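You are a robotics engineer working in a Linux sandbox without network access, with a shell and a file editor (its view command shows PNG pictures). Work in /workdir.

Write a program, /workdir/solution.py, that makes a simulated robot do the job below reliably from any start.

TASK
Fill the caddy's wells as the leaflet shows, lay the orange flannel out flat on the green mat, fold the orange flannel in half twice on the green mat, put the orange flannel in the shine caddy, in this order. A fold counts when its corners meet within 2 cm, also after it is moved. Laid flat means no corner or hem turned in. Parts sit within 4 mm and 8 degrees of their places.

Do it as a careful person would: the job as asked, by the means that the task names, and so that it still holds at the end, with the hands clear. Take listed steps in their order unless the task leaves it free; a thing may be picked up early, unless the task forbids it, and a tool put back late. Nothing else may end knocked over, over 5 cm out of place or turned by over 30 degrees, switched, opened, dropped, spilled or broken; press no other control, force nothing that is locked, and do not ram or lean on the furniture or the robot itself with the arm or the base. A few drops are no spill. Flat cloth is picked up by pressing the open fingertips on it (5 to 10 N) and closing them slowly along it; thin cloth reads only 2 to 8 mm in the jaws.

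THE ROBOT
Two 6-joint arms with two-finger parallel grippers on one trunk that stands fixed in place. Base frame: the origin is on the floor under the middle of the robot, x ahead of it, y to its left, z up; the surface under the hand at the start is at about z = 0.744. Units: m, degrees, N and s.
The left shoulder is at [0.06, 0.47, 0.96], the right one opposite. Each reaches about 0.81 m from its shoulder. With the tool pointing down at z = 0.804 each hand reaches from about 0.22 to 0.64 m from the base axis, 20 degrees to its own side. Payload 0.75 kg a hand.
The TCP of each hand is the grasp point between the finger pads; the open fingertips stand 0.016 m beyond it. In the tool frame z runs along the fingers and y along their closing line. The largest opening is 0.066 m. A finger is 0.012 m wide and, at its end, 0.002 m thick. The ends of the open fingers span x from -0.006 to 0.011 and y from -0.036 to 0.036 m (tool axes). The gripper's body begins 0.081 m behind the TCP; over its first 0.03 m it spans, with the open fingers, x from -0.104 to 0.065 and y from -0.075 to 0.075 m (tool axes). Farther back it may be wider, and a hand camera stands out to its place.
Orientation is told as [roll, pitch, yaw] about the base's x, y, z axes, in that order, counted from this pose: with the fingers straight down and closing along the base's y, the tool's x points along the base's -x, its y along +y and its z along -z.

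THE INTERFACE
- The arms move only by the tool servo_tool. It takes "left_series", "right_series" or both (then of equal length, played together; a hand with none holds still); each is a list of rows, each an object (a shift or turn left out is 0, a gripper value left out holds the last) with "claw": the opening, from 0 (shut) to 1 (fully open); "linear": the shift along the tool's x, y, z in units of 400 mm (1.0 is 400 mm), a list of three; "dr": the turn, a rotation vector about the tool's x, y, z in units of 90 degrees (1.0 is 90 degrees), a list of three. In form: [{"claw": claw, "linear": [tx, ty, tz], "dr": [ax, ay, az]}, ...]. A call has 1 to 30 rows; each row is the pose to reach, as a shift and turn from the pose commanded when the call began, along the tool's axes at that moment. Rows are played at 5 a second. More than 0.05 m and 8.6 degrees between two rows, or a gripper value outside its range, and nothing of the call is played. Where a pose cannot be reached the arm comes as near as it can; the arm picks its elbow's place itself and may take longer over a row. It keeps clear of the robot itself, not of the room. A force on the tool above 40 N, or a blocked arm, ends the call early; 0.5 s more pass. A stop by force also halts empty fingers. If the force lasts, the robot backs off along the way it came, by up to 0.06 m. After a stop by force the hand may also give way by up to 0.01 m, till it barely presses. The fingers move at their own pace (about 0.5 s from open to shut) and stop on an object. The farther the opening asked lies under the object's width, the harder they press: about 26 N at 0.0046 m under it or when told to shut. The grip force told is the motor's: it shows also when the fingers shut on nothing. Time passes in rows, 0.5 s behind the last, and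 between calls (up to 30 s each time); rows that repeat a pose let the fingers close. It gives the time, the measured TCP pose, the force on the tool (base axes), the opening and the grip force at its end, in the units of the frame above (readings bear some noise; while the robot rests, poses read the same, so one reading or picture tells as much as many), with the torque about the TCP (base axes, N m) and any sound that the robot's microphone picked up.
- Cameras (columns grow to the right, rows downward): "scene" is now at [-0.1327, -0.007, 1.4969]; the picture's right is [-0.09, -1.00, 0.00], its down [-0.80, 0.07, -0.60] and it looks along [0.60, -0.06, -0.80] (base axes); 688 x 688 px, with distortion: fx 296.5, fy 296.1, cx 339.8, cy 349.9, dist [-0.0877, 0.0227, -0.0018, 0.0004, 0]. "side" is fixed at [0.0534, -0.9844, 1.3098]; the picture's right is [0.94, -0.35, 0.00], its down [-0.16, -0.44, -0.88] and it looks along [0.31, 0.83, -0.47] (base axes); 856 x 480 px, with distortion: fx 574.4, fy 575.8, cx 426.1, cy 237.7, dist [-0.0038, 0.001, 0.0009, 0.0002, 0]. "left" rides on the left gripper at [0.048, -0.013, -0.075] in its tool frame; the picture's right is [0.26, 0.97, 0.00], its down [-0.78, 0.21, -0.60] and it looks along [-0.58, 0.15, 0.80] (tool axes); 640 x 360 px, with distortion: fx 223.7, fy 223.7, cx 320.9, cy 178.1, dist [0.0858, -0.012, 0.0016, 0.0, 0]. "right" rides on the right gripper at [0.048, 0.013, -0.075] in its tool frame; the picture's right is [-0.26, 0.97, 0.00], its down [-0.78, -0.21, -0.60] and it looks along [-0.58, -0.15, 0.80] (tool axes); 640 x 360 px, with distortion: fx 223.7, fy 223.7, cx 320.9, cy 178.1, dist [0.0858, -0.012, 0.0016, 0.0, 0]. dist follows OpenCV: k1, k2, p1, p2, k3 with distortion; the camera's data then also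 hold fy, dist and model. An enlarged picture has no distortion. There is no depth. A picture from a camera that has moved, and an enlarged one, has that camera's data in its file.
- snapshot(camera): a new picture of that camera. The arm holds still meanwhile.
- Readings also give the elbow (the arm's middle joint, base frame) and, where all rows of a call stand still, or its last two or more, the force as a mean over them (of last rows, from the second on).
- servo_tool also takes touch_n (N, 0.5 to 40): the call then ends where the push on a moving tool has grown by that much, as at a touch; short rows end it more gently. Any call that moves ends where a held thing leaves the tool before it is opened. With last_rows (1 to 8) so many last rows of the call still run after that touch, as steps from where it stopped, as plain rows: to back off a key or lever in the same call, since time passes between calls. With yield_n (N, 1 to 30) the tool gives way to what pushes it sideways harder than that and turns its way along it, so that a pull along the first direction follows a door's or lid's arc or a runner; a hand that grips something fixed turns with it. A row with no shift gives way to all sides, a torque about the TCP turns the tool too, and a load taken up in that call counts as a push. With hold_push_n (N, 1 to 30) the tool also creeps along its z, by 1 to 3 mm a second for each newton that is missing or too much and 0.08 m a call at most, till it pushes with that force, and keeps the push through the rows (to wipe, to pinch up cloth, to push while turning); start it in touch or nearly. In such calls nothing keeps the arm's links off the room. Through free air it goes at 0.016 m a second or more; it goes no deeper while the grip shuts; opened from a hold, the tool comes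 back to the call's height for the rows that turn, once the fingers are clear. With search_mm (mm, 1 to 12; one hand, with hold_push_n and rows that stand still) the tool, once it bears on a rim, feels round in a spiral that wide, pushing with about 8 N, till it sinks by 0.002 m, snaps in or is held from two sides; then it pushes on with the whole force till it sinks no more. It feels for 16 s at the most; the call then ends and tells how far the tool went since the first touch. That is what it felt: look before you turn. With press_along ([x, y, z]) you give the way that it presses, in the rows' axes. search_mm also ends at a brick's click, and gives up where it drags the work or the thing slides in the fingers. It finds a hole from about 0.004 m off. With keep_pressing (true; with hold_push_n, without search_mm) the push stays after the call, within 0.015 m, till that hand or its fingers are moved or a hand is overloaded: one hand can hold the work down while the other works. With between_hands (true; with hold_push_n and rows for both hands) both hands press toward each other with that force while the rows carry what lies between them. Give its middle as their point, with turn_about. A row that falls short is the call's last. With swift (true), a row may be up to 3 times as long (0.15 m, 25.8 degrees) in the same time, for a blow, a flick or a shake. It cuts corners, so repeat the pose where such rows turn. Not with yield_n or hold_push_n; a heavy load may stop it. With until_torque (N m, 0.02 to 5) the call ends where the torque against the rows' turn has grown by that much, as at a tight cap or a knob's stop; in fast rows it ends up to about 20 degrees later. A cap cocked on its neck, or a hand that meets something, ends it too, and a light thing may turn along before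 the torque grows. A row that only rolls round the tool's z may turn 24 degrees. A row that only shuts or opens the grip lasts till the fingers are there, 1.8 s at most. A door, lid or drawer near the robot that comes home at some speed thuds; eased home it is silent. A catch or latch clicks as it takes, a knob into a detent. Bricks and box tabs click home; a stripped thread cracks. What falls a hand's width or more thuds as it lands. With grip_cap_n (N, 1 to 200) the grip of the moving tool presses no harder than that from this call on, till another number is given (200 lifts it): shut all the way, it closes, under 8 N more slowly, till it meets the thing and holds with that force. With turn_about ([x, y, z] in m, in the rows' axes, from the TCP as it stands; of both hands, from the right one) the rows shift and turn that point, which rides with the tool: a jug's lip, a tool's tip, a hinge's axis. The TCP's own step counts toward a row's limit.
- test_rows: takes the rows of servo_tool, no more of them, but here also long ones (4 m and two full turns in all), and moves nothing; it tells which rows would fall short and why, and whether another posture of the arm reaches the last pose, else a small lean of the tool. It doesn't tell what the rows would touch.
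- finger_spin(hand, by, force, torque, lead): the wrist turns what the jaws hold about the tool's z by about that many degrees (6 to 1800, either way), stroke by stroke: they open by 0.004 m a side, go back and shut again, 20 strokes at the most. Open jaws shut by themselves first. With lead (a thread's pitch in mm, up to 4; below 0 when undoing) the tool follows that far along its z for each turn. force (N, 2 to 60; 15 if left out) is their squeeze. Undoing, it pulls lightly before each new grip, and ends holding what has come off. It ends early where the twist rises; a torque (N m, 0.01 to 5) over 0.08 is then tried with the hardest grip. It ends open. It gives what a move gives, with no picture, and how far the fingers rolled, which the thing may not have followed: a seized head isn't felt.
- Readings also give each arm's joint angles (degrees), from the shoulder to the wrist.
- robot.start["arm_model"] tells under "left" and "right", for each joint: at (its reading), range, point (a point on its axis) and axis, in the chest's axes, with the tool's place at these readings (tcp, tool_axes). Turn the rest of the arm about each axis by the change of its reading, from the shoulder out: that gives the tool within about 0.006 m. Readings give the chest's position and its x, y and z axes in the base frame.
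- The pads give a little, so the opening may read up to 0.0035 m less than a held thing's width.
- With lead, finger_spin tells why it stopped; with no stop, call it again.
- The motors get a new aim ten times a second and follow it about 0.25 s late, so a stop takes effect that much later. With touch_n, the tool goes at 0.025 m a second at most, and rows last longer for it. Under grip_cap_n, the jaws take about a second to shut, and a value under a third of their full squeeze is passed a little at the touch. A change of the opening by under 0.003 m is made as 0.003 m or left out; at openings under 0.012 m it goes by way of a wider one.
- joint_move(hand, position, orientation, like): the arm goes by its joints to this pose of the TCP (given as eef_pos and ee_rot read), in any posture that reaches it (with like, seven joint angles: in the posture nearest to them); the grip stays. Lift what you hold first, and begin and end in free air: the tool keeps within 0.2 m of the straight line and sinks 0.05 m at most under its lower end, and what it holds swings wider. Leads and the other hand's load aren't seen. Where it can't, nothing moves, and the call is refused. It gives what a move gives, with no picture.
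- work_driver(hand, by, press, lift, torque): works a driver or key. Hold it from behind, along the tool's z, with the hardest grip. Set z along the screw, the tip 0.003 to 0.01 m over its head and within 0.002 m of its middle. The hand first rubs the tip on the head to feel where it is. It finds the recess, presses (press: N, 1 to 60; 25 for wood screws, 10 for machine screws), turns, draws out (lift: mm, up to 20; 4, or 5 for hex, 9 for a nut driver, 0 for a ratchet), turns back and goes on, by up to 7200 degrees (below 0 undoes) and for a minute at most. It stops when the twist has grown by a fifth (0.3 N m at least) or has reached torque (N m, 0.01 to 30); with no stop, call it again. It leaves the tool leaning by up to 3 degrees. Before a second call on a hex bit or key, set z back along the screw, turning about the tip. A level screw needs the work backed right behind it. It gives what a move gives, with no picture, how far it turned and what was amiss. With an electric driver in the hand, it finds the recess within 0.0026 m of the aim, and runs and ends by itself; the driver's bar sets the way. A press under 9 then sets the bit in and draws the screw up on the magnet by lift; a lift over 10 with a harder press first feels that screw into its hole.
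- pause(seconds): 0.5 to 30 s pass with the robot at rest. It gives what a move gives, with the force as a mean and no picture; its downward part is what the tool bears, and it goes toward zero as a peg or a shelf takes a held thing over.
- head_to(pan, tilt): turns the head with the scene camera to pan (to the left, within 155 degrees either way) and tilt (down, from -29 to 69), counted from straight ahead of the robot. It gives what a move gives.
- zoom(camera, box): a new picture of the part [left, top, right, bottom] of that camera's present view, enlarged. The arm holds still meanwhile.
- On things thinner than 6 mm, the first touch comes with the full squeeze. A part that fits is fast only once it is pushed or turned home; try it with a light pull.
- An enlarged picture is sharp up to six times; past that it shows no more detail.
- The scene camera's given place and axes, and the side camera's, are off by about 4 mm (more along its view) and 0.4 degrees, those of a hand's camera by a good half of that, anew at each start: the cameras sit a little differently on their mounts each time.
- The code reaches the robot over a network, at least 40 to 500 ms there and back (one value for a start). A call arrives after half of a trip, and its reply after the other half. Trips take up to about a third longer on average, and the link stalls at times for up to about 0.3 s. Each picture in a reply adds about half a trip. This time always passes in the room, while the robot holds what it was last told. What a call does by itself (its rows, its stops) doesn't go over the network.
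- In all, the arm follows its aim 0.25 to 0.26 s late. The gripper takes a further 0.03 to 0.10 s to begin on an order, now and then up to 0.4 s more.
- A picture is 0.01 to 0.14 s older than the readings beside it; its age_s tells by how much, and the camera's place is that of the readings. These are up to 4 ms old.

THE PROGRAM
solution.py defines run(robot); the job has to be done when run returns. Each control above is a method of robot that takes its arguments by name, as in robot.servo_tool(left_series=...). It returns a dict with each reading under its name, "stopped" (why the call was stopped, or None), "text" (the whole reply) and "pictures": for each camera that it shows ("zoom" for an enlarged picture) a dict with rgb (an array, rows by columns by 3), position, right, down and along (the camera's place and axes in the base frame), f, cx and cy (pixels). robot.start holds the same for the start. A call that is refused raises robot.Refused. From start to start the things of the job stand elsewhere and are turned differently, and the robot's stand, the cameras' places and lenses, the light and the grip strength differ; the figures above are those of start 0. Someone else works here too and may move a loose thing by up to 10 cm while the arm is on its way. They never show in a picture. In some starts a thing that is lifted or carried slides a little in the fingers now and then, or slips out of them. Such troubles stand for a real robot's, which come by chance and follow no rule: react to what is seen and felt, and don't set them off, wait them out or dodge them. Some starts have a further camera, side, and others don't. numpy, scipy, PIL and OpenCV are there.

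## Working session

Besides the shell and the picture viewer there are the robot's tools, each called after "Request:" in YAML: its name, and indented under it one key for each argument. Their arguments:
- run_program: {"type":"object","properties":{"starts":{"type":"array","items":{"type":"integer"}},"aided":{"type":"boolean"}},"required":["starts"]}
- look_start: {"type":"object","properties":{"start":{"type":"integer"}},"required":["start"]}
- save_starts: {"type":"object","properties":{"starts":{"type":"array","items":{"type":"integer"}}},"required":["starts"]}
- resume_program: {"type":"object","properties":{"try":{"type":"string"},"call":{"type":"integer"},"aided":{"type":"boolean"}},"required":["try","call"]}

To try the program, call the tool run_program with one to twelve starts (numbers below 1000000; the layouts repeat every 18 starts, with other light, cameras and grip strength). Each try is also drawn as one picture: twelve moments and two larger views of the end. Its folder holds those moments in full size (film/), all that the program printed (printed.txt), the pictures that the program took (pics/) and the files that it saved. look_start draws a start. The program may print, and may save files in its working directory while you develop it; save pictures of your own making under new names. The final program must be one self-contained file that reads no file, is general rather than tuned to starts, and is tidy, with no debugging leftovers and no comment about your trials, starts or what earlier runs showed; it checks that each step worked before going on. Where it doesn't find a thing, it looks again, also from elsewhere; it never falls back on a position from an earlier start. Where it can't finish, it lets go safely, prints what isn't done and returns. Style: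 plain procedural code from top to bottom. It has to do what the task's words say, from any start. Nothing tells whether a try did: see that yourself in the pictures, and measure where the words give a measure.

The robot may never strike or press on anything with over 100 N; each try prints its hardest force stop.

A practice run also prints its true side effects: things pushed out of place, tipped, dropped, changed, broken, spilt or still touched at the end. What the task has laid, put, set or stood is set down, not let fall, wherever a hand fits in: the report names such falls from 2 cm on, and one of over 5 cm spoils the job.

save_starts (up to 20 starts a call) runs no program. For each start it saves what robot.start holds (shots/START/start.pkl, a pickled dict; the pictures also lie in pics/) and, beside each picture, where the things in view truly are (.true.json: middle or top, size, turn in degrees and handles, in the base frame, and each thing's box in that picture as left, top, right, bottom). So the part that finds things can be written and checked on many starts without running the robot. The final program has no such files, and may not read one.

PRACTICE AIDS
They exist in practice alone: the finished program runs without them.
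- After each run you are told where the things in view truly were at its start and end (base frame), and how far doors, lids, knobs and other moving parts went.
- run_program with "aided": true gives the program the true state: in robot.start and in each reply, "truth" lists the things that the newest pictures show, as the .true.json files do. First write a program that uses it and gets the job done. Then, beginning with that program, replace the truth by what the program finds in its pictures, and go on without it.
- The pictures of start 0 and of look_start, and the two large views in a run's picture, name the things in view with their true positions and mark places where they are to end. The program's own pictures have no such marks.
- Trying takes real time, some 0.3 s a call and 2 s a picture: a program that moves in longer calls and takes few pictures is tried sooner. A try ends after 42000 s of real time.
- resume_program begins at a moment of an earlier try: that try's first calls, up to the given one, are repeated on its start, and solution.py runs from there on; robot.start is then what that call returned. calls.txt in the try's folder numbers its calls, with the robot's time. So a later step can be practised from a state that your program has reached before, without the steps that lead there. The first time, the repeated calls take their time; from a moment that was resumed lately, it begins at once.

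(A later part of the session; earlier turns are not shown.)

```bash
cd /workdir && cat dev/50_*.py dev/60_*.py dev/70_*.py dev/80_*.py
```

```text
# ---------------------------------------------------------------- laying the flannel flat

def work_place():
    """The frame on the mat where the flannel is to lie: as near the middle between the arms as the mat allows."""
    wanted = to_frame(state["mat"], [0.445, 0.0, 0.0])
    return np.r_[from_frame(state["mat"], np.clip(wanted, (-0.02, -0.03, 0.0), (0.042, 0.03, 0.0)))[:2], state["mat"][2]]


def landing():
    """The frame at the middle of the flannel's near hem, when it lies at that place."""
    return np.r_[from_frame(work_place(), [-FLANNEL / 2, 0.0, 0.0])[:2], state["mat"][2]]


def lane():
    """The frame at which both hands take a hem best, clear of the caddy and of the bench's edge."""
    return np.array([landing()[0], max(landing()[1], 0.0), state["mat"][2]])


def is_flat(flannel):
    dents = np.abs(flannel["dents"][:, 12:-12]).max()
    log("FLAT? dents %.3f gaps %.3f tucks %.3f" % (dents, flannel["gaps"].max(), flannel["tucks"].max()))
    return (max(dents, flannel["gaps"].max()) < SPREAD and flannel["tucks"].max() < 0.013
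            and flannel["sides"].min() > 0.955 * FLANNEL and flannel["area"] > 0.98 * FLANNEL ** 2)


def lies_on_mat(flannel):
    return np.abs(to_frame(state["mat"], flannel["box"])[:, :2]).max() < MAT_HALF + 0.007


def trail(hand):
    """Lifts the held flannel till it hangs free and trails it to the left, between the arms."""
    point, end = held_point(hand), np.array([lane()[0] + 0.06, 0.18 + lane()[1] if hand == "left" else 0.15, 0.0])
    start, facing = at_height([end[0], max(end[1] - 0.45, state["mat"][1] - 0.15)], 0.0), -SIDE[hand] * math.pi / 2
    rolls = [wrapped(angle - bearing(outward(hand, place))) for angle, place in ((facing_of(hand), point), (facing, start))]
    path = []
    for share, z in ((0.0, 0.86), (0.1, 1.0), (0.3, 1.12), (0.6, 1.13), (1.0, 1.11)):
        place = at_height(point + share * (start - point), z)
        path.append(carrying(hand, place, bearing(outward(hand, place)) + rolls[0] + share * (rolls[1] - rolls[0])))
    follow({hand: path}, step=0.04)
    follow({hand: [carrying(hand, at_height(start + share * (end - start), MAT_Z + height), facing)
                   for share, height in ((0.3, 0.3), (0.58, 0.23), (0.82, 0.11), (0.93, 0.035), (1.0, 0.012))]}, step=0.03)


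def release():
    """Lays down whatever the hands hold and clears them away."""
    held = [hand for hand in HANDS if 0.001 < opening(hand) < 0.015]
    if len(held) == 1 and held_point(held[0])[2] > MAT_Z + 0.06:
        park([other(held[0])])
        trail(held[0])
    if held:
        let_go(held)
    park(HANDS)


def hang_out(flannel):
    """One hand lifts the flannel by a place as far from its middle as it can reach, and trails it between the arms."""
    depths = cv2.distanceTransform(flannel["mask"].astype(np.uint8), cv2.DIST_L2, 3) * CELL
    points = flannel["grid"][::6, ::6][depths[::6, ::6] > 0.015]
    for point in points[np.argsort(-np.linalg.norm(points - flannel["middle"], axis=1))]:
        hand, in_caddy = "left" if point[1] > 0 else "right", to_frame(state["caddy"], point)
        if np.all(np.abs(in_caddy - TRAY_MIDDLE)[:2] < 0.07) or np.any(np.abs(in_caddy[:2]) > CADDY_HALF + 0.03):
            pose = pressing(hand, point, bearing(outward(hand, point)))
            if pose is not None:
                log("HANG OUT", hand, point)
                approach({hand: pose})
                if pinch({hand: pose}, {hand: np.zeros(3)}, HEM_WIDTH):
                    trail(hand)
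                return
    raise Trouble("the flannel is out of reach")


def draw(hem):
    """One hand pinches a hem toward its leading end and pulls it to the lane. False if no hand can do that."""
    side = "left" if hem[len(hem) // 2][1] > lane()[1] else "right"
    target = at_height([max(lane()[0] + 0.025, 0.33), lane()[1] - SIDE[side] * 0.04], MAT_Z + 0.03)
    for share, hand in itertools.product((0.22, 0.12, 0.0, -0.15), (side, other(side))):
        point, inward = spot = hem_spot(hem, round(len(hem) * (0.5 + SIDE[side] * share)))
        if np.linalg.norm((target - point)[:2]) < 0.05 or level(target - point) @ inward > 0.4:
            continue
        pose = hem_grip(hand, spot, point + SIDE[hand] * np.cross(inward, UP), 0)
        if pose is not None:
            log("DRAW", hand, point, "%.0f" % math.degrees(bearing(inward)), target)
            if pinch_hem({hand: pose}, {hand: spot}):
                facing = lane()[2] - SIDE[hand] * math.pi / 2 - SIDE[side] * 0.17
                follow({hand: [carrying(hand, at_height(point + 0.1 * (target - point), target[2]), facing_of(hand)),
                               carrying(hand, target, facing), carrying(hand, target - 0.014 * UP, facing)]}, step=0.02)
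                go(goals([hand]), -HEM_WIDTH / 2 * heading(lane()[2]), step=0.005, jaws=HEM_WIDTH)
                go(goals([hand]), 0.06 * UP, step=0.02)
            return True
    return False


def turn_over(hem):
    """Both hands lift the flannel by the ends of a hem and lay it down away from the robot. False if they have no room."""
    gaps = round(SIDE_GAP / CELL) + np.array([0, 15, 30])
    for (first, last), hands in itertools.product(sorted(itertools.product(gaps, gaps), key=sum), (HANDS, HANDS[::-1])):
        spots = dict(zip(hands, (hem_spot(hem, first), hem_spot(hem, len(hem) - 1 - last))))
        poses = hem_grips(spots) if spots["left"][0][1] > spots["right"][0][1] - 0.05 else None
        if poses is not None:
            course = np.r_[hem[first:len(hem) - last:25], [hem[-1 - last]]]
            span = min(np.linalg.norm(np.diff(course, axis=0), axis=1).sum(), FLANNEL - 2 * SIDE_GAP)
            place = landing() if len(hem) * CELL > 0.8 * FLANNEL else lane()
            log("TURN", hands[0], first, last, len(hem), np.ravel([spots[h][0][:2] for h in hands]), "span %.3f" % span)
            if lift_by_hem(poses, spots, span, place):
                lay_out(land_hem(place, span, (0.0, 0.012))[1], span)
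            return True
    return False


def open_out(flannel):
    """Turns the flannel over by a likely hem, or draws a much likelier one within reach. False if neither can be done."""
    moves = [(weight * score, action, hem) for score, hem in find_hems(flannel)[:4] for weight, action in ((1.0, turn_over), (0.4, draw))]
    return any(action(hem) for _, action, hem in sorted(moves, key=lambda move: -move[0]))


def lay_flat():
    """Works on the flannel until it lies flat on the mat, and gives its map."""
    best, idle = 0.0, 0
    for count in range(STYLE["rounds"]):
        flannel = seen("look round%d" % count)[0]
        flat = is_flat(flannel)
        if flat and lies_on_mat(flannel):
            return flannel
        best, idle = max(best, flannel["area"]), 0 if flannel["area"] > min(1.05 * best, 0.8 * FLANNEL ** 2) else idle + 1
        if idle == 4 or not (flat and slide_flannel(flannel, work_place()) or open_out(flannel)):
            best = 0.0
            hang_out(flannel)
        release()
    raise Trouble("the flannel would not lie flat")


# ---------------------------------------------------------------- folding

def folding_hand():
    """The hand that makes the second fold, from its own side."""
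    return "right" if state["mat"][1] < 0 else "left"


def fold_place():
    """The frame at the middle of the open edge of the doubled flannel: on the mat, where the hands reach it best."""
    room = MAT_HALF - np.array([FLANNEL / 4 + 0.025, FLANNEL / 2 + 0.015, 0.0])
    middle = np.clip(to_frame(state["mat"], [0.38, 0.075 * SIDE[folding_hand()], 0.0]), -room, room)
    return np.r_[from_frame(state["mat"], middle - [FLANNEL / 4, 0, 0])[:2], state["mat"][2]]


def first_fold(flannel):
    """Both hands take the near hem, lay the flannel down away from the robot and bring that hem back onto the other."""
    spots, place = near_spots(flannel), fold_place()
    poses, span = hem_grips(spots), line_of(spots["left"][0], spots["right"][0])[2]
    if poses is None:
        slide_flannel(flannel, work_place()) or open_out(flannel)
    elif lift_by_hem(poses, spots, span, place):
        free, track = land_hem(place, span, (0.0, 0.007, -0.005, 0.014))
        if free is None:
            lay_out(track, span)
            return
        mark("free")
        carry_hem(free, [(0.1, 0.07), (0.065, 0.042), (0.038, 0.028), (0.018, 0.018)], span, 0.014)
        settle(HANDS, 0.001, 2)
        go(hem_hold(free, 0.018 - HEM_WIDTH / 2, 0.018, span), step=0.004, jaws=HEM_WIDTH)
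        go(goals(HANDS), 0.045 * UP, step=0.02)


def is_doubled(flannel):
    """Whether the flannel lies folded once on the mat. The upper layer's stripe shows where its hem lies."""
    depths = stripe_depths(flannel, *flannel["box"][1:3])
    log("DOUBLED", depths)
    return (flannel["gaps"].max() < 0.018 and np.abs(flannel["sides"][::2] - FLANNEL - 0.005).max() < 0.016
            and np.abs(flannel["sides"][1::2] - FLANNEL / 2 - 0.005).max() < 0.014
            and np.abs(depths - FIRST_STRIPE).max() < 0.018)


def open_corner(flannel):
    """Where the four corners of the twice folded flannel meet, and the way from there to its middle."""
    corner = flannel["box"][1 if folding_hand() == "right" else 2]
    return corner, level(flannel["box"].mean(0) - corner)


def second_fold(flannel):
    """One hand pinches both layers of the short hem on its side, near the open corner, and carries it onto the other."""
    hand = folding_hand()
    corner, closed, target, beside = (flannel["box"][k] for k in ((2, 3, 1, 0) if hand == "right" else (1, 0, 2, 3)))
    start, end = corner + 0.04 * unit(closed - corner), target + 0.04 * unit(beside - target)
    way, facing = level(end - start), bearing(closed - corner)
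    gather, roll = STYLE["pinch2"]
    width = gather + 0.01
    pose = pressing(hand, start + (gather - width / 2) * way, facing, 0, roll * way)
    if pose is None:
        return

    def over(share, height, beyond=0.0):
        point = (1 - share) * (start + gather * way) + share * (end - (gather + 0.005) * way) + beyond * way
        return carrying(hand, at_height(point, MAT_Z + height), facing)

    approach({hand: pose})
    if not pinch({hand: pose}, {hand: (width / 2 + 0.001) * way}, width, 10.0, 0.02 * UP + 0.015 * way):
        return
    go({hand: over(0.25, 0.068)}, step=0.015)
    share = covered(corner + 0.02 * heading(facing) + 0.03 * way)
    log("THICK %.4f covered %.2f" % (thickness(hand), share)); cloth("lifted")
    if share > 0.3:
        follow({hand: [over(0.1, 0.035), over(0.0, 0.014, -0.012)]}, step=0.015)
        go({hand: over(0.0, 0.014, -0.012 - width / 2)}, step=0.004, jaws=width)
        go(goals([hand]), 0.06 * UP, step=0.02)
        return
    follow({hand: [over(0.45, 0.095), over(0.6, 0.09), over(0.8, 0.062), over(0.95, 0.032), over(1.0, 0.018)]}, step=0.015)
    settle([hand], 0.001, 2)
    go({hand: over(1.0, 0.012)})
    peek([hand], "laid")
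    go({hand: over(1.0, 0.012, width / 2)}, step=0.004, jaws=width)
    peek([hand], "opened")
    follow({hand: [over(1.0, 0.012, width / 2 + 0.02), over(1.0, 0.012, width / 2 + 0.04)]}, step=0.007)
    peek([hand], "swept")
    go({hand: over(1.0, 0.08, width / 2 + 0.04)}, step=0.02)
    park([hand])
    flannel = seen("look carried")[0]
    corner, inward = open_corner(flannel)
    pat("right", corner + 0.028 * inward, bearing(outward("right", corner)))


def is_quartered(flannel):
    return flannel["gaps"].max() < 0.018 and np.abs(flannel["sides"] - FLANNEL / 2 - 0.005).max() < 0.02


# ---------------------------------------------------------------- putting the flannel in the caddy

TRAY_MIDDLE = np.array([0.04, 0.0, 0.0])  # in the caddy's frame
TRAY_HALF = np.array([0.0975, 0.115])
STOW_WAY = heading(-math.pi / 4)  # from the middle of the tray toward the flannel's corners, in the caddy's frame
STRADDLE = 0.026  # how far inside its open corner the folded flannel is gripped


def covered(point):
    """The share of the mat round a point that the flannel covers, as the scene camera sees it."""
    view = scene_zoom(corners_of(np.r_[point[:2], 0.0], (0.06, 0.06), CLOTH_Z))
    VIEWS[-1][1]["tag"] = "look near"
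    return np.mean(tints_at(view, level_grid(point - 0.012, point + 0.012, CELL, CLOTH_Z))[0] > 0.6)


def flannel_in_tray():
    """The points that the folded flannel covers in the caddy's frame, or None if it doesn't lie within the tray."""
    view = find_caddy([])
    VIEWS[-1][1]["tag"] = "look tray"
    grid = level_grid(TRAY_MIDDLE[:2] - TRAY_HALF - 0.01, TRAY_MIDDLE[:2] + TRAY_HALF + 0.03, CELL, TRAY_Z + 0.01)
    red, _, blue = np.moveaxis(sample(log_colours(view), project(view, from_frame(state["caddy"], grid))), -1, 0)
    glow = 1.5 * red - 0.5 * blue
    glow -= np.percentile(glow, 92)
    found = patches(opened(glow > -0.33, 5), 0.15 * FLANNEL ** 2 / CELL ** 2)
    points = grid[filled(found[0])] if found else None
    if points is not None:
        log("TRAY area %.2f" % (len(points) * CELL ** 2 / FLANNEL ** 2), np.abs(points - TRAY_MIDDLE)[:, :2].max(0), cv2.minAreaRect(points[:, :2].astype(np.float32))[1])
    if points is None or max(cv2.minAreaRect(points[:, :2].astype(np.float32))[1]) > 0.19:
        return None
    return points if np.all(np.abs(points - TRAY_MIDDLE)[:, :2] < TRAY_HALF + 0.015) else None


def take_packet(flannel, facing, push):
    """The right hand takes all four corners between its fingers. False, with the hand clear, if a layer stays behind."""
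    corner, inward = open_corner(flannel)
    pose = pressing("right", corner + STRADDLE * inward, facing)
    if pose is None:
        return False
    approach({"right": pose})
    if pinch({"right": pose}, {"right": np.zeros(3)}, FULL_OPENING, push):
        go({"right": pose}, 0.042 * UP + 0.022 * inward, step=0.012)
        share = covered(corner + 0.01 * inward)
        log("THICK", thickness("right"), share); cloth("up")
        if share < 0.1:
            return True
        go({"right": pose}, 0.01 * UP, step=0.012)
    let_go(["right"])
    pat("right", corner + 0.02 * inward, facing)
    return False


def stow(flannel, push):
    """Trails the folded flannel into the tray by its corners. False if the right hand did not get them."""
    corner, inward = open_corner(flannel)
    backward = math.pi * (folding_hand() == "right")
    if not take_packet(flannel, bearing(inward) + backward, push):
        return False
    facing = state["caddy"][2] + bearing(-STOW_WAY) + backward

    def over_tray(reach, height):
        return carrying("right", from_frame(state["caddy"], TRAY_MIDDLE + reach * STOW_WAY + (TRAY_Z + height) * UP), facing)

    above = carrying("right", at_height(corner + 0.11 * inward, MAT_Z + 0.15), facing_of("right"))
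    follow({"right": [above, shifted(above, 0.09 * UP), over_tray(-0.1, 0.24)]}, step=0.025)
    peek(["right"], "hang")
    follow({"right": [over_tray(*stage) for stage in ((-0.1, 0.19), (-0.05, 0.15), (0.01, 0.1), (0.05, 0.05), (0.067, 0.02), (0.07, 0.01))]}, step=0.015)
    peek(["right"], "laid")
    set_jaws({"right": 0.045}, 5)
    go(goals(["right"]), 0.12 * UP, step=0.015)
    return True


def put_away(flannel):
    """Puts the twice folded flannel in the tray and presses its corners down. False if it has come undone."""
    for push in (11.0, 14.0, 17.0):
        find_caddy([])
        stowed = stow(flannel, push)
        park(HANDS)
        if stowed:
            points = flannel_in_tray()
            cloth("stowed"); log("PAIRS", pairs(cloth_now())); mark("stowed")
            if points is not None:
                corner = points[np.argsort(points @ STOW_WAY)[-60:]].mean(0)
                pat("right", from_frame(state["caddy"], corner - 0.015 * STOW_WAY), state["caddy"][2] + bearing(STOW_WAY))
                park(HANDS)
            return points is not None and flannel_in_tray() is not None
        flannel = seen("look missed")[0]
        if not is_quartered(flannel):
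            break
    return False


# ---------------------------------------------------------------- the job

def carry_out(step, flannel, as_before, as_wanted):
    """Repeats a step while the flannel still lies as before. Gives its map once it lies as wanted, else None."""
    for _ in range(4):
        step(flannel)
        release()
        flannel = seen("look " + step.__name__)[0]
        if as_wanted(flannel):
            return flannel
        if not as_before(flannel):
            break
    return None


def fold_and_put_away(undone):
    """Lays the flannel flat, folds it twice and puts it in the caddy. Where a step spoils it, all begins again."""
    for _ in range(STYLE["tries"]):
        undone[:] = STEPS[1:]
        flannel = lay_flat()
        undone[:] = STEPS[2:]
        flannel = carry_out(first_fold, flannel, is_flat, is_doubled)
        flannel = flannel and carry_out(second_fold, flannel, is_doubled, is_quartered)
        if flannel:
            undone[:] = STEPS[3:]
            if put_away(flannel):
                undone.clear()
                return
    raise Trouble("the folds did not hold")


STEPS = ("fill the caddy's wells", "lay the flannel flat on the mat", "fold it twice", "put it in the caddy")
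```

```bash
cd /workdir && cat dev/25_hands.py dev/35_flannel.py dev/dbg.py dev/e40.py dev/old_stow_e44.py
```

```text
# ---------------------------------------------------------------- placing the fingertips

# Points that enclose the gripper's body, the housing on its front and the camera on its back, in tool axes.
HAND_HULL = np.array([[x, y, z] for x in (-0.035, 0.035) for y in (-0.075, 0.075) for z in (-0.075, -0.15)]
                     + [[x, y, z] for x, z in ((-0.104, -0.081), (-0.13, -0.11), (-0.11, -0.15), (0.068, -0.06))
                        for y in (-0.028, 0.028)])


def tips_at(point, axes):
    return point - axes @ FINGERTIP, axes


def tips_of(hand):
    position, axes = hand_pose(hand)
    return position + axes @ FINGERTIP


def shifted(pose, shift):
    return pose[0] + shift, pose[1]


def level(vector):
    return unit(at_height(vector, 0.0))


def other(hand):
    return HANDS[hand == "left"]


def surface_at(points):
    """The points on the bench, the mat or the caddy under or over these."""
    points = np.array(points, float)
    in_caddy = to_frame(state["caddy"], points)[..., :2]
    on_mat = np.all(np.abs(to_frame(state["mat"], points)[..., :2]) < MAT_HALF + 0.01, -1)
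    points[..., 2] = np.where(np.all(np.abs(in_caddy) < CADDY_HALF, -1),
                              np.where(in_caddy[..., 0] < DECK_BACK, DECK_Z, TRAY_Z), np.where(on_mat, MAT_Z, BENCH_Z))
    return points


def is_free(hand, position, axes, width=0.05):
    """Whether a pose is within reach, with a little to spare, and clear of bench, robot's stand and leaflet."""
    if not within_reach(hand, position + 0.012 * outward(hand, position) - 0.01 * UP, axes):
        return False
    fingers = [[x * (0.008 + 0.3 * rise), y * (width / 2 + 0.004 + 0.55 * rise), TIP - rise]
               for rise in np.arange(0.036, 0.08, 0.006) for x in (1, -1) for y in (1, -1)]
    shape = np.r_[HAND_HULL, fingers]
    aim = motor_aim(hand, readings_for(hand, position, axes), 0.0)
    hull = position + shape @ axes.T
    both = np.r_[hull, aim[0] + shape @ aim[1].T]
    beyond = to_frame(state["mat"], hull)[:, 0] - MAT_HALF - 0.5 * (hull[:, 2] - BENCH_Z)
    return bool(hull[:, 2].min() > MAT_Z + 0.006 and not np.any((both[:, 0] < PLATFORM_X) & (both[:, 2] < PLATFORM_Z + 0.005))
                and not np.any((beyond > 0) & (hull[:, 2] < 1.03) & (hull[:, 1] < state["mat"][1] + 0.13)))


def leaning(hand, point, facing, toward, leans, tilt=np.zeros(3)):
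    """The first free pose with the fingertips at a point, among those that lean toward a direction by these degrees."""
    for lean in leans:
        pose = tips_at(point, tool_axes(facing, np.radians(lean * toward + tilt)))
        if is_free(hand, *pose):
            return pose
    return None


def carrying(hand, point, facing, tilt=np.zeros(3), least=0):
    """A free pose with the fingertips at a point, or as near it as there is one, leaning no more than it must."""
    home = at_height(SHOULDER[hand] + 0.35 * heading(-0.7 * SIDE[hand]), max(point[2], 0.9))
    for share in np.linspace(0, 1, 41):
        place = point + share * (home - point)
        pose = (leaning(hand, place, facing, outward(hand, place), range(least, 75, 2), tilt)
                or leaning(hand, place, facing, -heading(0), range(3, 31, 3), tilt))
        if pose is not None:
            return pose
    raise Trouble("a place is out of reach")


def apart(poses):
    """Whether the two hands are clear of each other in these poses."""
    hulls = [poses[hand][0] + HAND_HULL @ poses[hand][1].T for hand in HANDS]
    ways = np.array([heading(angle) + slope * UP for angle in np.arange(0, 6.3, 0.1) for slope in (-0.4, -0.2, 0, 0.2, 0.4)]).T
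    return bool(np.any((hulls[0] @ ways).min(0) > (hulls[1] @ ways).max(0)))


def go(poses, shift=np.zeros(3), **options):
    return follow({hand: [shifted(pose, shift)] for hand, pose in poses.items()}, **options)


def goals(hands):
    return {hand: state["goal"][hand] for hand in hands}


def approach(poses, height=0.07):
    """Brings hands from where they are to a height over their poses, keeping well above the bench."""
    paths = {}
    for hand, pose in poses.items():
        above = shifted(pose, height * UP)
        on_way = blend(hand, state["goal"][hand], above, 0.6, True)
        paths[hand] = [(at_height(on_way[0], max(on_way[0][2], 0.93)), on_way[1]), above]
    follow(paths, step=0.045, swing=True)


def push_down(hands, push):
    """The options of a call in which the hands press straight down."""
    down = np.zeros(3)
    for hand in hands:
        high, low = (pose_of(hand, readings_for(hand, *shifted(state["goal"][hand], z * UP))) for z in (0.0, -0.01))
        down += unit(low[0] - high[0]) @ state["aim"][hand][1]
    return {"hold_push_n": push, "press_along": unit(down).tolist()}


def pitched(facing, pitch):
    return tool_axes(facing, pitch * heading(facing))


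def facing_of(hand):
    return attitude(state["goal"][hand][1])[0]


def held_point(hand):
    position, axes = state["goal"][hand]
    return position + axes @ FINGERTIP


# ---------------------------------------------------------------- seeing the flannel

FLANNEL = 0.27  # the length of its sides
FIRST_STRIPE = 0.064  # how far from each hem a red stripe runs
SPREAD = 0.016  # a hem that shows less amiss than this has nothing turned in
CLOTH_Z = 0.745
CELL = 0.001


def tints_at(view, points):
    """The warmth, redness and glow seen at points. The flannel's warmth is over 1 where it faces the camera, less on folds."""
    colours = sample(log_colours(view, 0.6), project(view, points))
    red, green, blue = np.moveaxis(np.where(colours > 0, colours - state["bench"], 0), -1, 0)
    redness = red - green - 0.39 * (red - blue)
    red = np.where(colours[..., 0] > math.log(256), np.maximum(red, green + 0.7 * (green - blue)), red)  # overexposed
    return red - blue, redness, 1.8 * red - blue


def map_flannel(view, low, high, cell=CELL):
    """Maps of the flannel from above, or None."""
    grid = level_grid(low, high, cell, CLOTH_Z)
    warmth, redness, glow = tints_at(view, grid)
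    over_caddy = np.all(np.abs(to_frame(state["caddy"], grid)[..., :2] - [0.008, -0.008]) < CADDY_HALF + 0.012 + cell, -1)
    cores = patches(opened(glow > 1.0, 3), 0.0004 / cell ** 2)
    near = cv2.distanceTransform(np.uint8(~np.any(cores, 0)), cv2.DIST_L2, 3) * cell < 0.012 if cores else False
    found = patches(near & np.where(over_caddy, glow > 1.0, warmth > 0.4), 0.008 / cell ** 2)
    if not found:
        return None
    mask = max(found, key=lambda patch: np.maximum(glow[patch] - 1.1, 0).sum())
    redness, sheen = redness - np.median(redness[mask]), np.maximum(np.median(warmth[mask]) - warmth, 0)
    return {"grid": grid, "warmth": warmth, "stripes": redness - 0.25 * sheen, "mask": filled(mask)}


def outline_of(flannel):
    """The outline as evenly spaced points, anticlockwise from above."""
    rows = max(cv2.findContours(flannel["mask"].astype(np.uint8), cv2.RETR_EXTERNAL, cv2.CHAIN_APPROX_NONE)[0], key=len)
    points = gaussian_filter1d(flannel["grid"][rows[:, 0, 1], rows[:, 0, 0]], 0.8, axis=0, mode="wrap")
    if cv2.contourArea(points[:, :2].astype(np.float32), True) < 0:
        points = points[::-1]
    points = np.r_[points, points[:1]]
    run = np.r_[0, np.cumsum(np.linalg.norm(np.diff(points, axis=0), axis=1))]
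    return np.stack([np.interp(np.arange(0, run[-1], CELL), run, points[:, k]) for k in range(3)], -1)


def mapped(flannel, name, points):
    """Values of one of the flannel's maps at points."""
    cells = (np.asarray(points) - flannel["grid"][0, 0])[..., 1::-1] / CELL
    return sample(flannel[name].astype(np.float32), cells)


def stripe_depths(flannel, start, end):
    """How far to the left of a line a stripe runs along it, near its start, its middle and its end."""
    depths = np.arange(0.011, 0.102, CELL)
    lines = start + np.linspace(0.04, 0.96, 60)[:, None, None] * (end - start) + depths[:, None] * np.cross(UP, unit(end - start))
    redness = gaussian_filter1d(mapped(flannel, "stripes", lines), 1.0, axis=1)
    contrast = np.clip(redness[:, 7:-7] - np.maximum(redness[:, :-14], redness[:, 14:]), -0.02, 0.15)
    return depths[7:-7][contrast.reshape(3, 20, -1).mean(1).argmax(1)]


def dent_depths(flannel, start, end):
    """How far to the left of a line the flannel begins, at a hundred places along it."""
    depths = np.arange(-0.02, 0.08, CELL)
    lines = np.linspace(start, end, 100)[:, None] + depths[:, None] * np.cross(UP, unit(end - start))
    return depths[((mapped(flannel, "mask", lines) > 0.5) | (depths == depths[-1])).argmax(1)]


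def courses(outline, blur):
    """The bearing of the outline at each of its points, smoothed over so many of them."""
    tangents = gaussian_filter1d(outline, blur, axis=0, order=1, mode="wrap")
    return np.arctan2(tangents[:, 1], tangents[:, 0])


def stripe_contrast(flannel, starts, bearings, reaches):
    """How clearly a stripe runs along each ray from starts, up to 1."""
    ways = np.stack([np.cos(bearings), np.sin(bearings), 0 * bearings], -1)[..., None, None, :]
    points = starts[..., None, None, :] + reaches[:, None, None] * ways + np.c_[[-0.007, 0.0, 0.007]] * np.cross(UP, ways)
    redness = np.where(mapped(flannel, "mask", points) > 0.99, mapped(flannel, "stripes", points), np.nan)
    return np.nan_to_num(np.clip(redness[..., 1] - redness[..., ::2].max(-1), -0.05, 0.2)).mean(-1) / 0.2


def hem_signs(flannel):
    """For each point of the outline: how clearly a stripe meets it squarely, and how much it looks like a thin edge."""
    outline, course = flannel["outline"], courses(flannel["outline"], 12)
    slants = np.radians(np.arange(-60, 61, 7.5))
    contrast = stripe_contrast(flannel, outline[:, None], course[:, None] + math.pi / 2 + slants, np.arange(0.004, 0.032, 0.002))
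    best = contrast.max(1)
    crossing = (best == maximum_filter1d(best, 31, mode="wrap")) * np.clip(3 * best - 0.5, 0, 1) * np.exp(
        -(slants[contrast.argmax(1)] / 0.6) ** 4)
    inward = np.stack([-np.sin(course), np.cos(course), 0 * course], -1)
    beside = stripe_contrast(flannel, outline[:, None] + np.c_[np.arange(0.052, 0.071, 0.002)] * inward[:, None],
                             np.repeat(course[:, None], 10, 1), np.arange(-0.012, 0.013, 0.003)).max(1)
    return crossing, np.clip(2 * beside, 0, 1), mapped(flannel, "warmth", outline + 0.003 * inward) - np.percentile(flannel["warmth"][flannel["mask"]], 60)


def find_hems(flannel):
    """Stretches of the outline, running anticlockwise, each with a score that tells how much it looks like a hem.

    Three stripes cross a hem squarely, and a fourth runs beside it."""
    outline, fine = flannel["outline"], courses(flannel["outline"], 4)
    bends = np.abs(wrapped(np.roll(fine, -10) - np.roll(fine, 10)))
    kinks = (bends > 0.85) & (bends == maximum_filter1d(bends, 15, mode="wrap"))
    crossing, beside, rim = hem_signs(flannel)
    runs = []
    for middle in {*np.flatnonzero(crossing > 0.1), *range(0, len(outline), 40)}:
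        halves, stripes = [], 0.6 * crossing[middle]
        for way in (-1, 1):
            half = (middle + way * np.arange(170)) % len(outline)
            stripe = 55 + np.argmax(crossing[half[55:100]])
            crossed = crossing[half[stripe]] * (np.abs(wrapped(fine[half[:stripe - 8]] - fine[middle])).max() < 1.2)
            first, last = (stripe + 10, stripe + 60) if crossed > 0.1 else (0, 135)
            halves.append(half[:first + np.argmax(np.r_[kinks[half[first:last]], True]) + 1])
            stripes += crossed
        run = np.r_[halves[0][:0:-1], halves[1]]
        chord = outline[run[-1]] - outline[run[0]]
        length = np.linalg.norm(chord)
        if length > 0.13:
            runs.append(((0.3 + stripes) * (1 + beside[run].mean()) * math.exp(2 * min(np.median(rim[run]), -0.1))
                         * length ** 3 / (CELL * len(run)) ** 2 * (1 - 0.25 * unit(chord)[1]), run))
    hems = []
    for score, run in sorted(runs, key=lambda run: -run[0]):
        if not any(run[len(run) // 2] in hem for _, hem in hems):
            hems.append((score, run))
    return [(score, outline[hem]) for score, hem in hems]


def near_hem(flannel, yaw):
    """The left and right corner of the edge that faces the robot, and by how much it differs from a spread hem."""
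    outline = outline_of(flannel)
    depth = outline @ heading(yaw)
    edge = outline[(depth < depth.min() + 0.06) & (np.abs(wrapped(courses(outline, 4) - yaw + math.pi / 2)) < 0.9)]
    dx, dy, x, y = cv2.fitLine(edge[:, :2].astype(np.float32) / CELL, cv2.DIST_HUBER, 0, 0.01, 0.01).ravel()
    frame = (x * CELL, y * CELL, yaw + wrapped(math.atan2(dy, dx) + math.pi / 2 - yaw, math.pi))
    local = to_frame(frame, flannel["grid"][flannel["mask"]])
    ends = np.percentile(local[local[:, 0] < 0.04, 1], (99.8, 0.2))
    left, right = from_frame(frame, [[0.0, end, CLOTH_Z] for end in ends])
    gaps = np.linalg.norm(outline - np.array([left, right])[:, None], axis=2).min(1)
    state["why"] = np.round(1000 * np.array([*gaps, np.abs(dent_depths(flannel, left, right)[6:-6]).max(), *(stripe_depths(flannel, left, right) - FIRST_STRIPE), ends[0] - ends[1]]))
    return left, right, max(*gaps, np.abs(dent_depths(flannel, left, right)[6:-6]).max(), 0.7 * abs(ends[0] - ends[1] - FLANNEL),
                            np.abs(stripe_depths(flannel, left, right) - FIRST_STRIPE).max())


def fit_box(outline):
    """The corners where the four straight sides of an outline meet: far left, near left, near right, far right."""
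    yaw = wrapped(math.radians(cv2.minAreaRect(outline[:, :2].astype(np.float32))[2]), math.pi / 2)
    local = to_frame((0, 0, yaw), outline)
    low, high = local.min(0), local.max(0)
    sides = []
    for axis, bound in ((0, high), (1, high), (0, low), (1, low)):
        share = (local[:, 1 - axis] - low[1 - axis]) / (high - low)[1 - axis]
        side = outline[(np.abs(local[:, axis] - bound[axis]) < 0.4 * (high - low)[axis]) & (np.abs(share - 0.5) < 0.36)]
        if len(side) < 10:
            return from_frame((0, 0, yaw), [[high[0], high[1], CLOTH_Z], [low[0], high[1], CLOTH_Z],
                                            [low[0], low[1], CLOTH_Z], [high[0], low[1], CLOTH_Z]])
        dx, dy, x, y = cv2.fitLine(side[:, :2].astype(np.float32) / CELL, cv2.DIST_HUBER, 0, 0.01, 0.01).ravel()
        sides.append(np.cross([x * CELL, y * CELL, 1.0], [dx, dy, 0.0]))
    meets = np.cross(sides, np.roll(sides, -1, 0))
    return np.c_[meets[:, :2] / meets[:, 2:], [CLOTH_Z] * 4]


def describe(flannel):
    flannel["outline"] = outline_of(flannel)
    flannel["middle"] = flannel["grid"][flannel["mask"]].mean(0)
    flannel["area"] = flannel["mask"].sum() * CELL ** 2
    flannel["box"] = box = fit_box(flannel["outline"])
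    flannel["sides"] = np.linalg.norm(box - np.roll(box, 1, 0), axis=1)
    flannel["gaps"] = np.linalg.norm(flannel["outline"] - box[:, None], axis=2).min(1)
    flannel["dents"] = np.array([dent_depths(flannel, box[k], box[(k + 1) % 4]) for k in range(4)])
    flannel["tucks"] = FIRST_STRIPE - np.array([stripe_depths(flannel, box[k], box[(k + 1) % 4]) for k in range(4)])
    flannel["frame"] = np.r_[box.mean(0)[:2], bearing(box[0] + box[3] - box[1] - box[2])]
    return flannel


def look_at_flannel():
    """Finds the flannel in a wide view and maps it from an enlarged one. The hands must be out of the way."""
    for attempt in range(3):
        view = scene_view()
        state["bench"] = bench_seen(view)
        rough = map_flannel(view, BENCH_LOW, BENCH_HIGH, 0.003)
        if rough is not None:
            points = rough["grid"][rough["mask"]]
            low, high = points.min(0) - 0.025, points.max(0) + 0.025
            flannel = map_flannel(scene_zoom(corners_of(np.r_[(low + high)[:2] / 2, 0], (high - low) / 2, CLOTH_Z)),
                                  low, high)
            if flannel is not None:
                return describe(flannel)
    raise Trouble("the flannel was not found")


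import pickle, time, copy, base64, zlib
CALLS = []
VIEWS = []
MARKS = {}
BASE = [0]
_command = command
def command(name, **arguments):
    try:
        reply = _command(name, **arguments)
    except state["robot"].Refused as e:
        log("REFUSED", name, str(e)[:200]); raise
    if reply.get("truth"):
        state.setdefault("truth", {}).update({t["name"]: t for t in reply["truth"]})
    CALLS.append((name, arguments, {k: v for k, v in reply.items() if k not in ("pictures",)}))
    if reply.get("stopped"): log("STOPPED", name, str(reply["stopped"])[:150])
    for m in re.findall(r"\w+ hand out of reach.*", reply.get("text", "")): log("SHORT", m[:5], m[55:160])
    return reply
def _keep(f):
    def g(*a, **k):
        v = f(*a, **k); VIEWS.append((len(CALLS), dict({k: x for k, x in v.items() if k != "rgb"}, truth=dict(state.get("truth", {}))))); return v
    return g
hand_view, scene_zoom, scene_view = _keep(hand_view), _keep(scene_zoom), _keep(scene_view)
def log(*a):
    with np.printoptions(precision=4, suppress=True, linewidth=250), open("log.txt", "a") as f:
        print(BASE[0] + len(CALLS), "t%.0f" % state["readings"]["clock"], *a, file=f)
def thing(name):
    return state.get("truth", {}).get(name) or [t for t in state["robot"].start["truth"] if t["name"] == name][0]
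def show(hand, tag=""):
    p, R = hand_pose(hand); g, G = state["goal"][hand]; r = state["readings"]
    log(tag, hand, p, "miss", np.round((p - g) * 1000, 1), np.round(np.degrees(turn_between(G, R)), 1), "F", r[hand + "_wrist_force"], "w", r[hand + "_grip_width"], r[hand + "_finger_force"])
def _plain():
    s = {k: v for k, v in state.items() if k not in ("robot", "lens", "readings")}
    s["lens"] = dict({k: v for k, v in state["lens"].items() if k not in ("rgb", "colours")}, shape=state["lens"]["rgb"].shape)
    s["readings"] = {k: v for k, v in state["readings"].items() if k not in ("pictures", "text", "truth")}
    return copy.deepcopy(s)
def mark(name):
    MARKS[name] = (BASE[0] + len(CALLS), _plain()); log("MARK", name); dump()
def restore(robot):
    ms = pickle.loads(zlib.decompress(base64.b64decode(SAVED)))
    n, s = min(ms if isinstance(ms, list) else [ms], key=lambda m: abs(m[1]["readings"]["clock"] - robot.start["clock"]) + np.abs(np.subtract(m[1]["readings"]["left_eef_pos"], robot.start["left_eef_pos"])).sum() * 1000)
    BASE[0] = n; state["push"] = {h: 0.0 for h in HANDS}; state["astray"] = set(); state.update(s); state["robot"] = robot
    state["lens"]["rgb"] = np.zeros(state["lens"]["shape"], np.uint8)
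    log("RESTORED", robot.start.get("clock"))
def dump():
    pickle.dump((CALLS, VIEWS, _plain()), open("log.pkl", "wb")); pickle.dump(MARKS, open("marks.pkl", "wb"))
def guarded(f):
    def run(robot):
        try:
            f(robot)
        except Exception:
            import traceback
            log(traceback.format_exc()); print(traceback.format_exc().splitlines()[-1][-80:])
        dump()
    return run
def prepare(robot):
    begin(robot)
    key = tuple(round(float(v), 2) for v in (state["lens"]["f"], state["lens"]["cx"]))
    known = [v for k, v in pickle.loads(zlib.decompress(base64.b64decode(CACHE))).items() if k[-2:] == key]
    park(HANDS)
    if known:
        state.update(known[0])
        for hand in HANDS: state["goal"][hand] = hand_pose(hand)
        log("cached calibration")
    else:
        survey()
        for hand in HANDS:
            calibrate(hand); park([hand])
        mark("calibrated")
def cloth(tag=""):
    t = thing("orange flannel"); c = np.array(t["own_corners"])
    log("CLOTH", tag, t["lies_open"], t["own_corners"], "top", t["top_z"], "sides", np.linalg.norm(c - np.roll(c, 1, 0), axis=1))
    return c + np.r_[state["mat"][:2] - thing("green mat")["top"][:2], 0]
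def cloth_now():
    return np.array(thing("orange flannel")["own_corners"])
def look(tag, centre=None, r=0.22):
    m = state["mat"] if centre is None else centre
    scene_zoom(corners_of([m[0], m[1], 0], (r, r), MAT_Z if centre is None else centre[2]))
    return cloth(tag)
STYLE = {"rounds": 9, "tries": 1, "grip": 0.0, "gap": 0.018, "pinch2": (0.03, 3.0)}
PEEK = set()
def pairs(c): return np.round(1000 * np.sort([np.linalg.norm(a - b) for i, a in enumerate(c) for b in c[:i]]))
def seen(tag):
    f = look_at_flannel(); VIEWS[-1][1]["tag"] = tag
    c = cloth("%s A %.3f S %s G %s N %.0f %s" % (tag, f["area"] / FLANNEL ** 2, np.round(f["sides"] * 1000), np.round(f["gaps"] * 1000), 1000 * near_hem(f, state["mat"][2])[2], state["why"]))
    mark(tag + "." * sum(k.rstrip(".") == tag for k in MARKS))
    if "fold" in tag or "carried" in tag or "missed" in tag: log("PAIRS", pairs(c))
    return f, c
def peek(hands, tag):
    for hand in hands:
        if tag in ("push", "shut", "up", "laid", "opened", "swept"):
            r = state["readings"]; g = state["goal"][hand]
            log("  ", tag, hand, tips_of(hand), "miss", np.round((hand_pose(hand)[0] - g[0]) * 1000, 1), "lean %.0f" % math.degrees(math.acos(min(-g[1][2, 2], 1))), "Fz", r[hand + "_wrist_force"][2], "w", r[hand + "_grip_width"], r[hand + "_finger_force"])
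        if tag in PEEK and tag not in ("hang", "laid", "opened"): hand_view(hand, (140, 30, 500, 270)); VIEWS[-1][1]["tag"] = "s " + tag + " " + hand
    if tag in ("down", "opened") and "both" in PEEK:
        state["lens"] = state["lens"]; scene_zoom(corners_of([0.38, 0, 0], (0.01, 0.01), MAT_Z)); cloth(tag)
    if tag in PEEK and tag in ("hang", "laid", "opened"):
        m = np.mean([tips_of(h) for h in hands], 0); m[2] = (m[2] + MAT_Z) / 2
        scene_zoom(corners_of([m[0], m[1], 0], (0.2 if tag == "hang" else 0.12,) * 2, m[2])); VIEWS[-1][1]["tag"] = "look " + tag; cloth(tag)

@guarded
def run(robot):
    prepare(robot)
    fill_wells()
    mark("filled")
    PEEK.update(["laid", "opened"])
    v = round(state["lens"]["f"] * 10) % 4
    STYLE["gap"] = (0.018, 0.03)[v % 2]; STYLE["pinch2"] = ((0.03, 3.0), (0.048, 2.0))[v // 2]; log("VARIANT", STYLE["gap"], STYLE["pinch2"])
    undone = []
    fold_and_put_away(undone)
    log("PAIRS", pairs(cloth("end")))

def stow2(flannel, kind, high=0.05):
    near, corner = flannel["box"][2], flannel["box"][3]
    along = level(corner - near); way = np.cross(UP, along)
    if kind == "straddle":
        inward = level(way - along)
        pose, shift, width = pressing("right", corner + 0.026 * inward, bearing(-inward)), 0 * way, FULL_OPENING
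    elif kind == "spine":
        width = 0.042
        pose, shift = pressing("right", corner - 0.014 * along + (0.03 - width / 2) * way, bearing(along), 0, 3.0 * way), (width / 2 - 0.002) * way
    elif kind == "diagonal":
        width, inward = 0.05, level(way - along)
        pose, shift = pressing("right", corner + (0.042 - width / 2) * inward, bearing(along + way), 0, 3.0 * inward), (width / 2 - 0.002) * inward
    approach({"right": pose})
    if not pinch({"right": pose}, {"right": shift}, width, 9.0, 0.012 * UP):
        log("EMPTY"); return
    log("THICK %.4f" % thickness("right")); peek(["right"], "laid")
    start, facing = held_point("right"), facing_of("right")
    def over_tray(side, height, turn=-0.6):
        return carrying("right", from_frame(state["caddy"], TRAY_MIDDLE + [0.012, side, TRAY_Z + height]), facing + turn)
    first = from_frame(state["caddy"], TRAY_MIDDLE + [0.012, 0.2, 0.0])
    follow({"right": [carrying("right", at_height(first, MAT_Z + 0.025), facing - 0.2), over_tray(0.15, high, -0.4), over_tray(0.08, high)]}, step=0.012)
    peek(["right"], "laid")
    follow({"right": [over_tray(0.0, high)]}, step=0.012)
    peek(["right"], "laid")
    follow({"right": [over_tray(-0.05, 0.03), over_tray(-0.07, 0.008)]}, step=0.012)
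    peek(["right"], "laid")
    set_jaws({"right": 0.03}, 4)
    go(goals(["right"]), 0.09 * UP, step=0.015)
    park(HANDS)
    flannel_in_tray(); cloth("stowed")

@guarded
def run(robot):
    restore(robot); PEEK.update(["laid", "opened", "hang", "shut"])
    set_jaws({h: 0.05 for h in HANDS}, 1, grip_cap_n=200)
    find_caddy([])
    stow2(look_at_flannel(), "diagonal")
```

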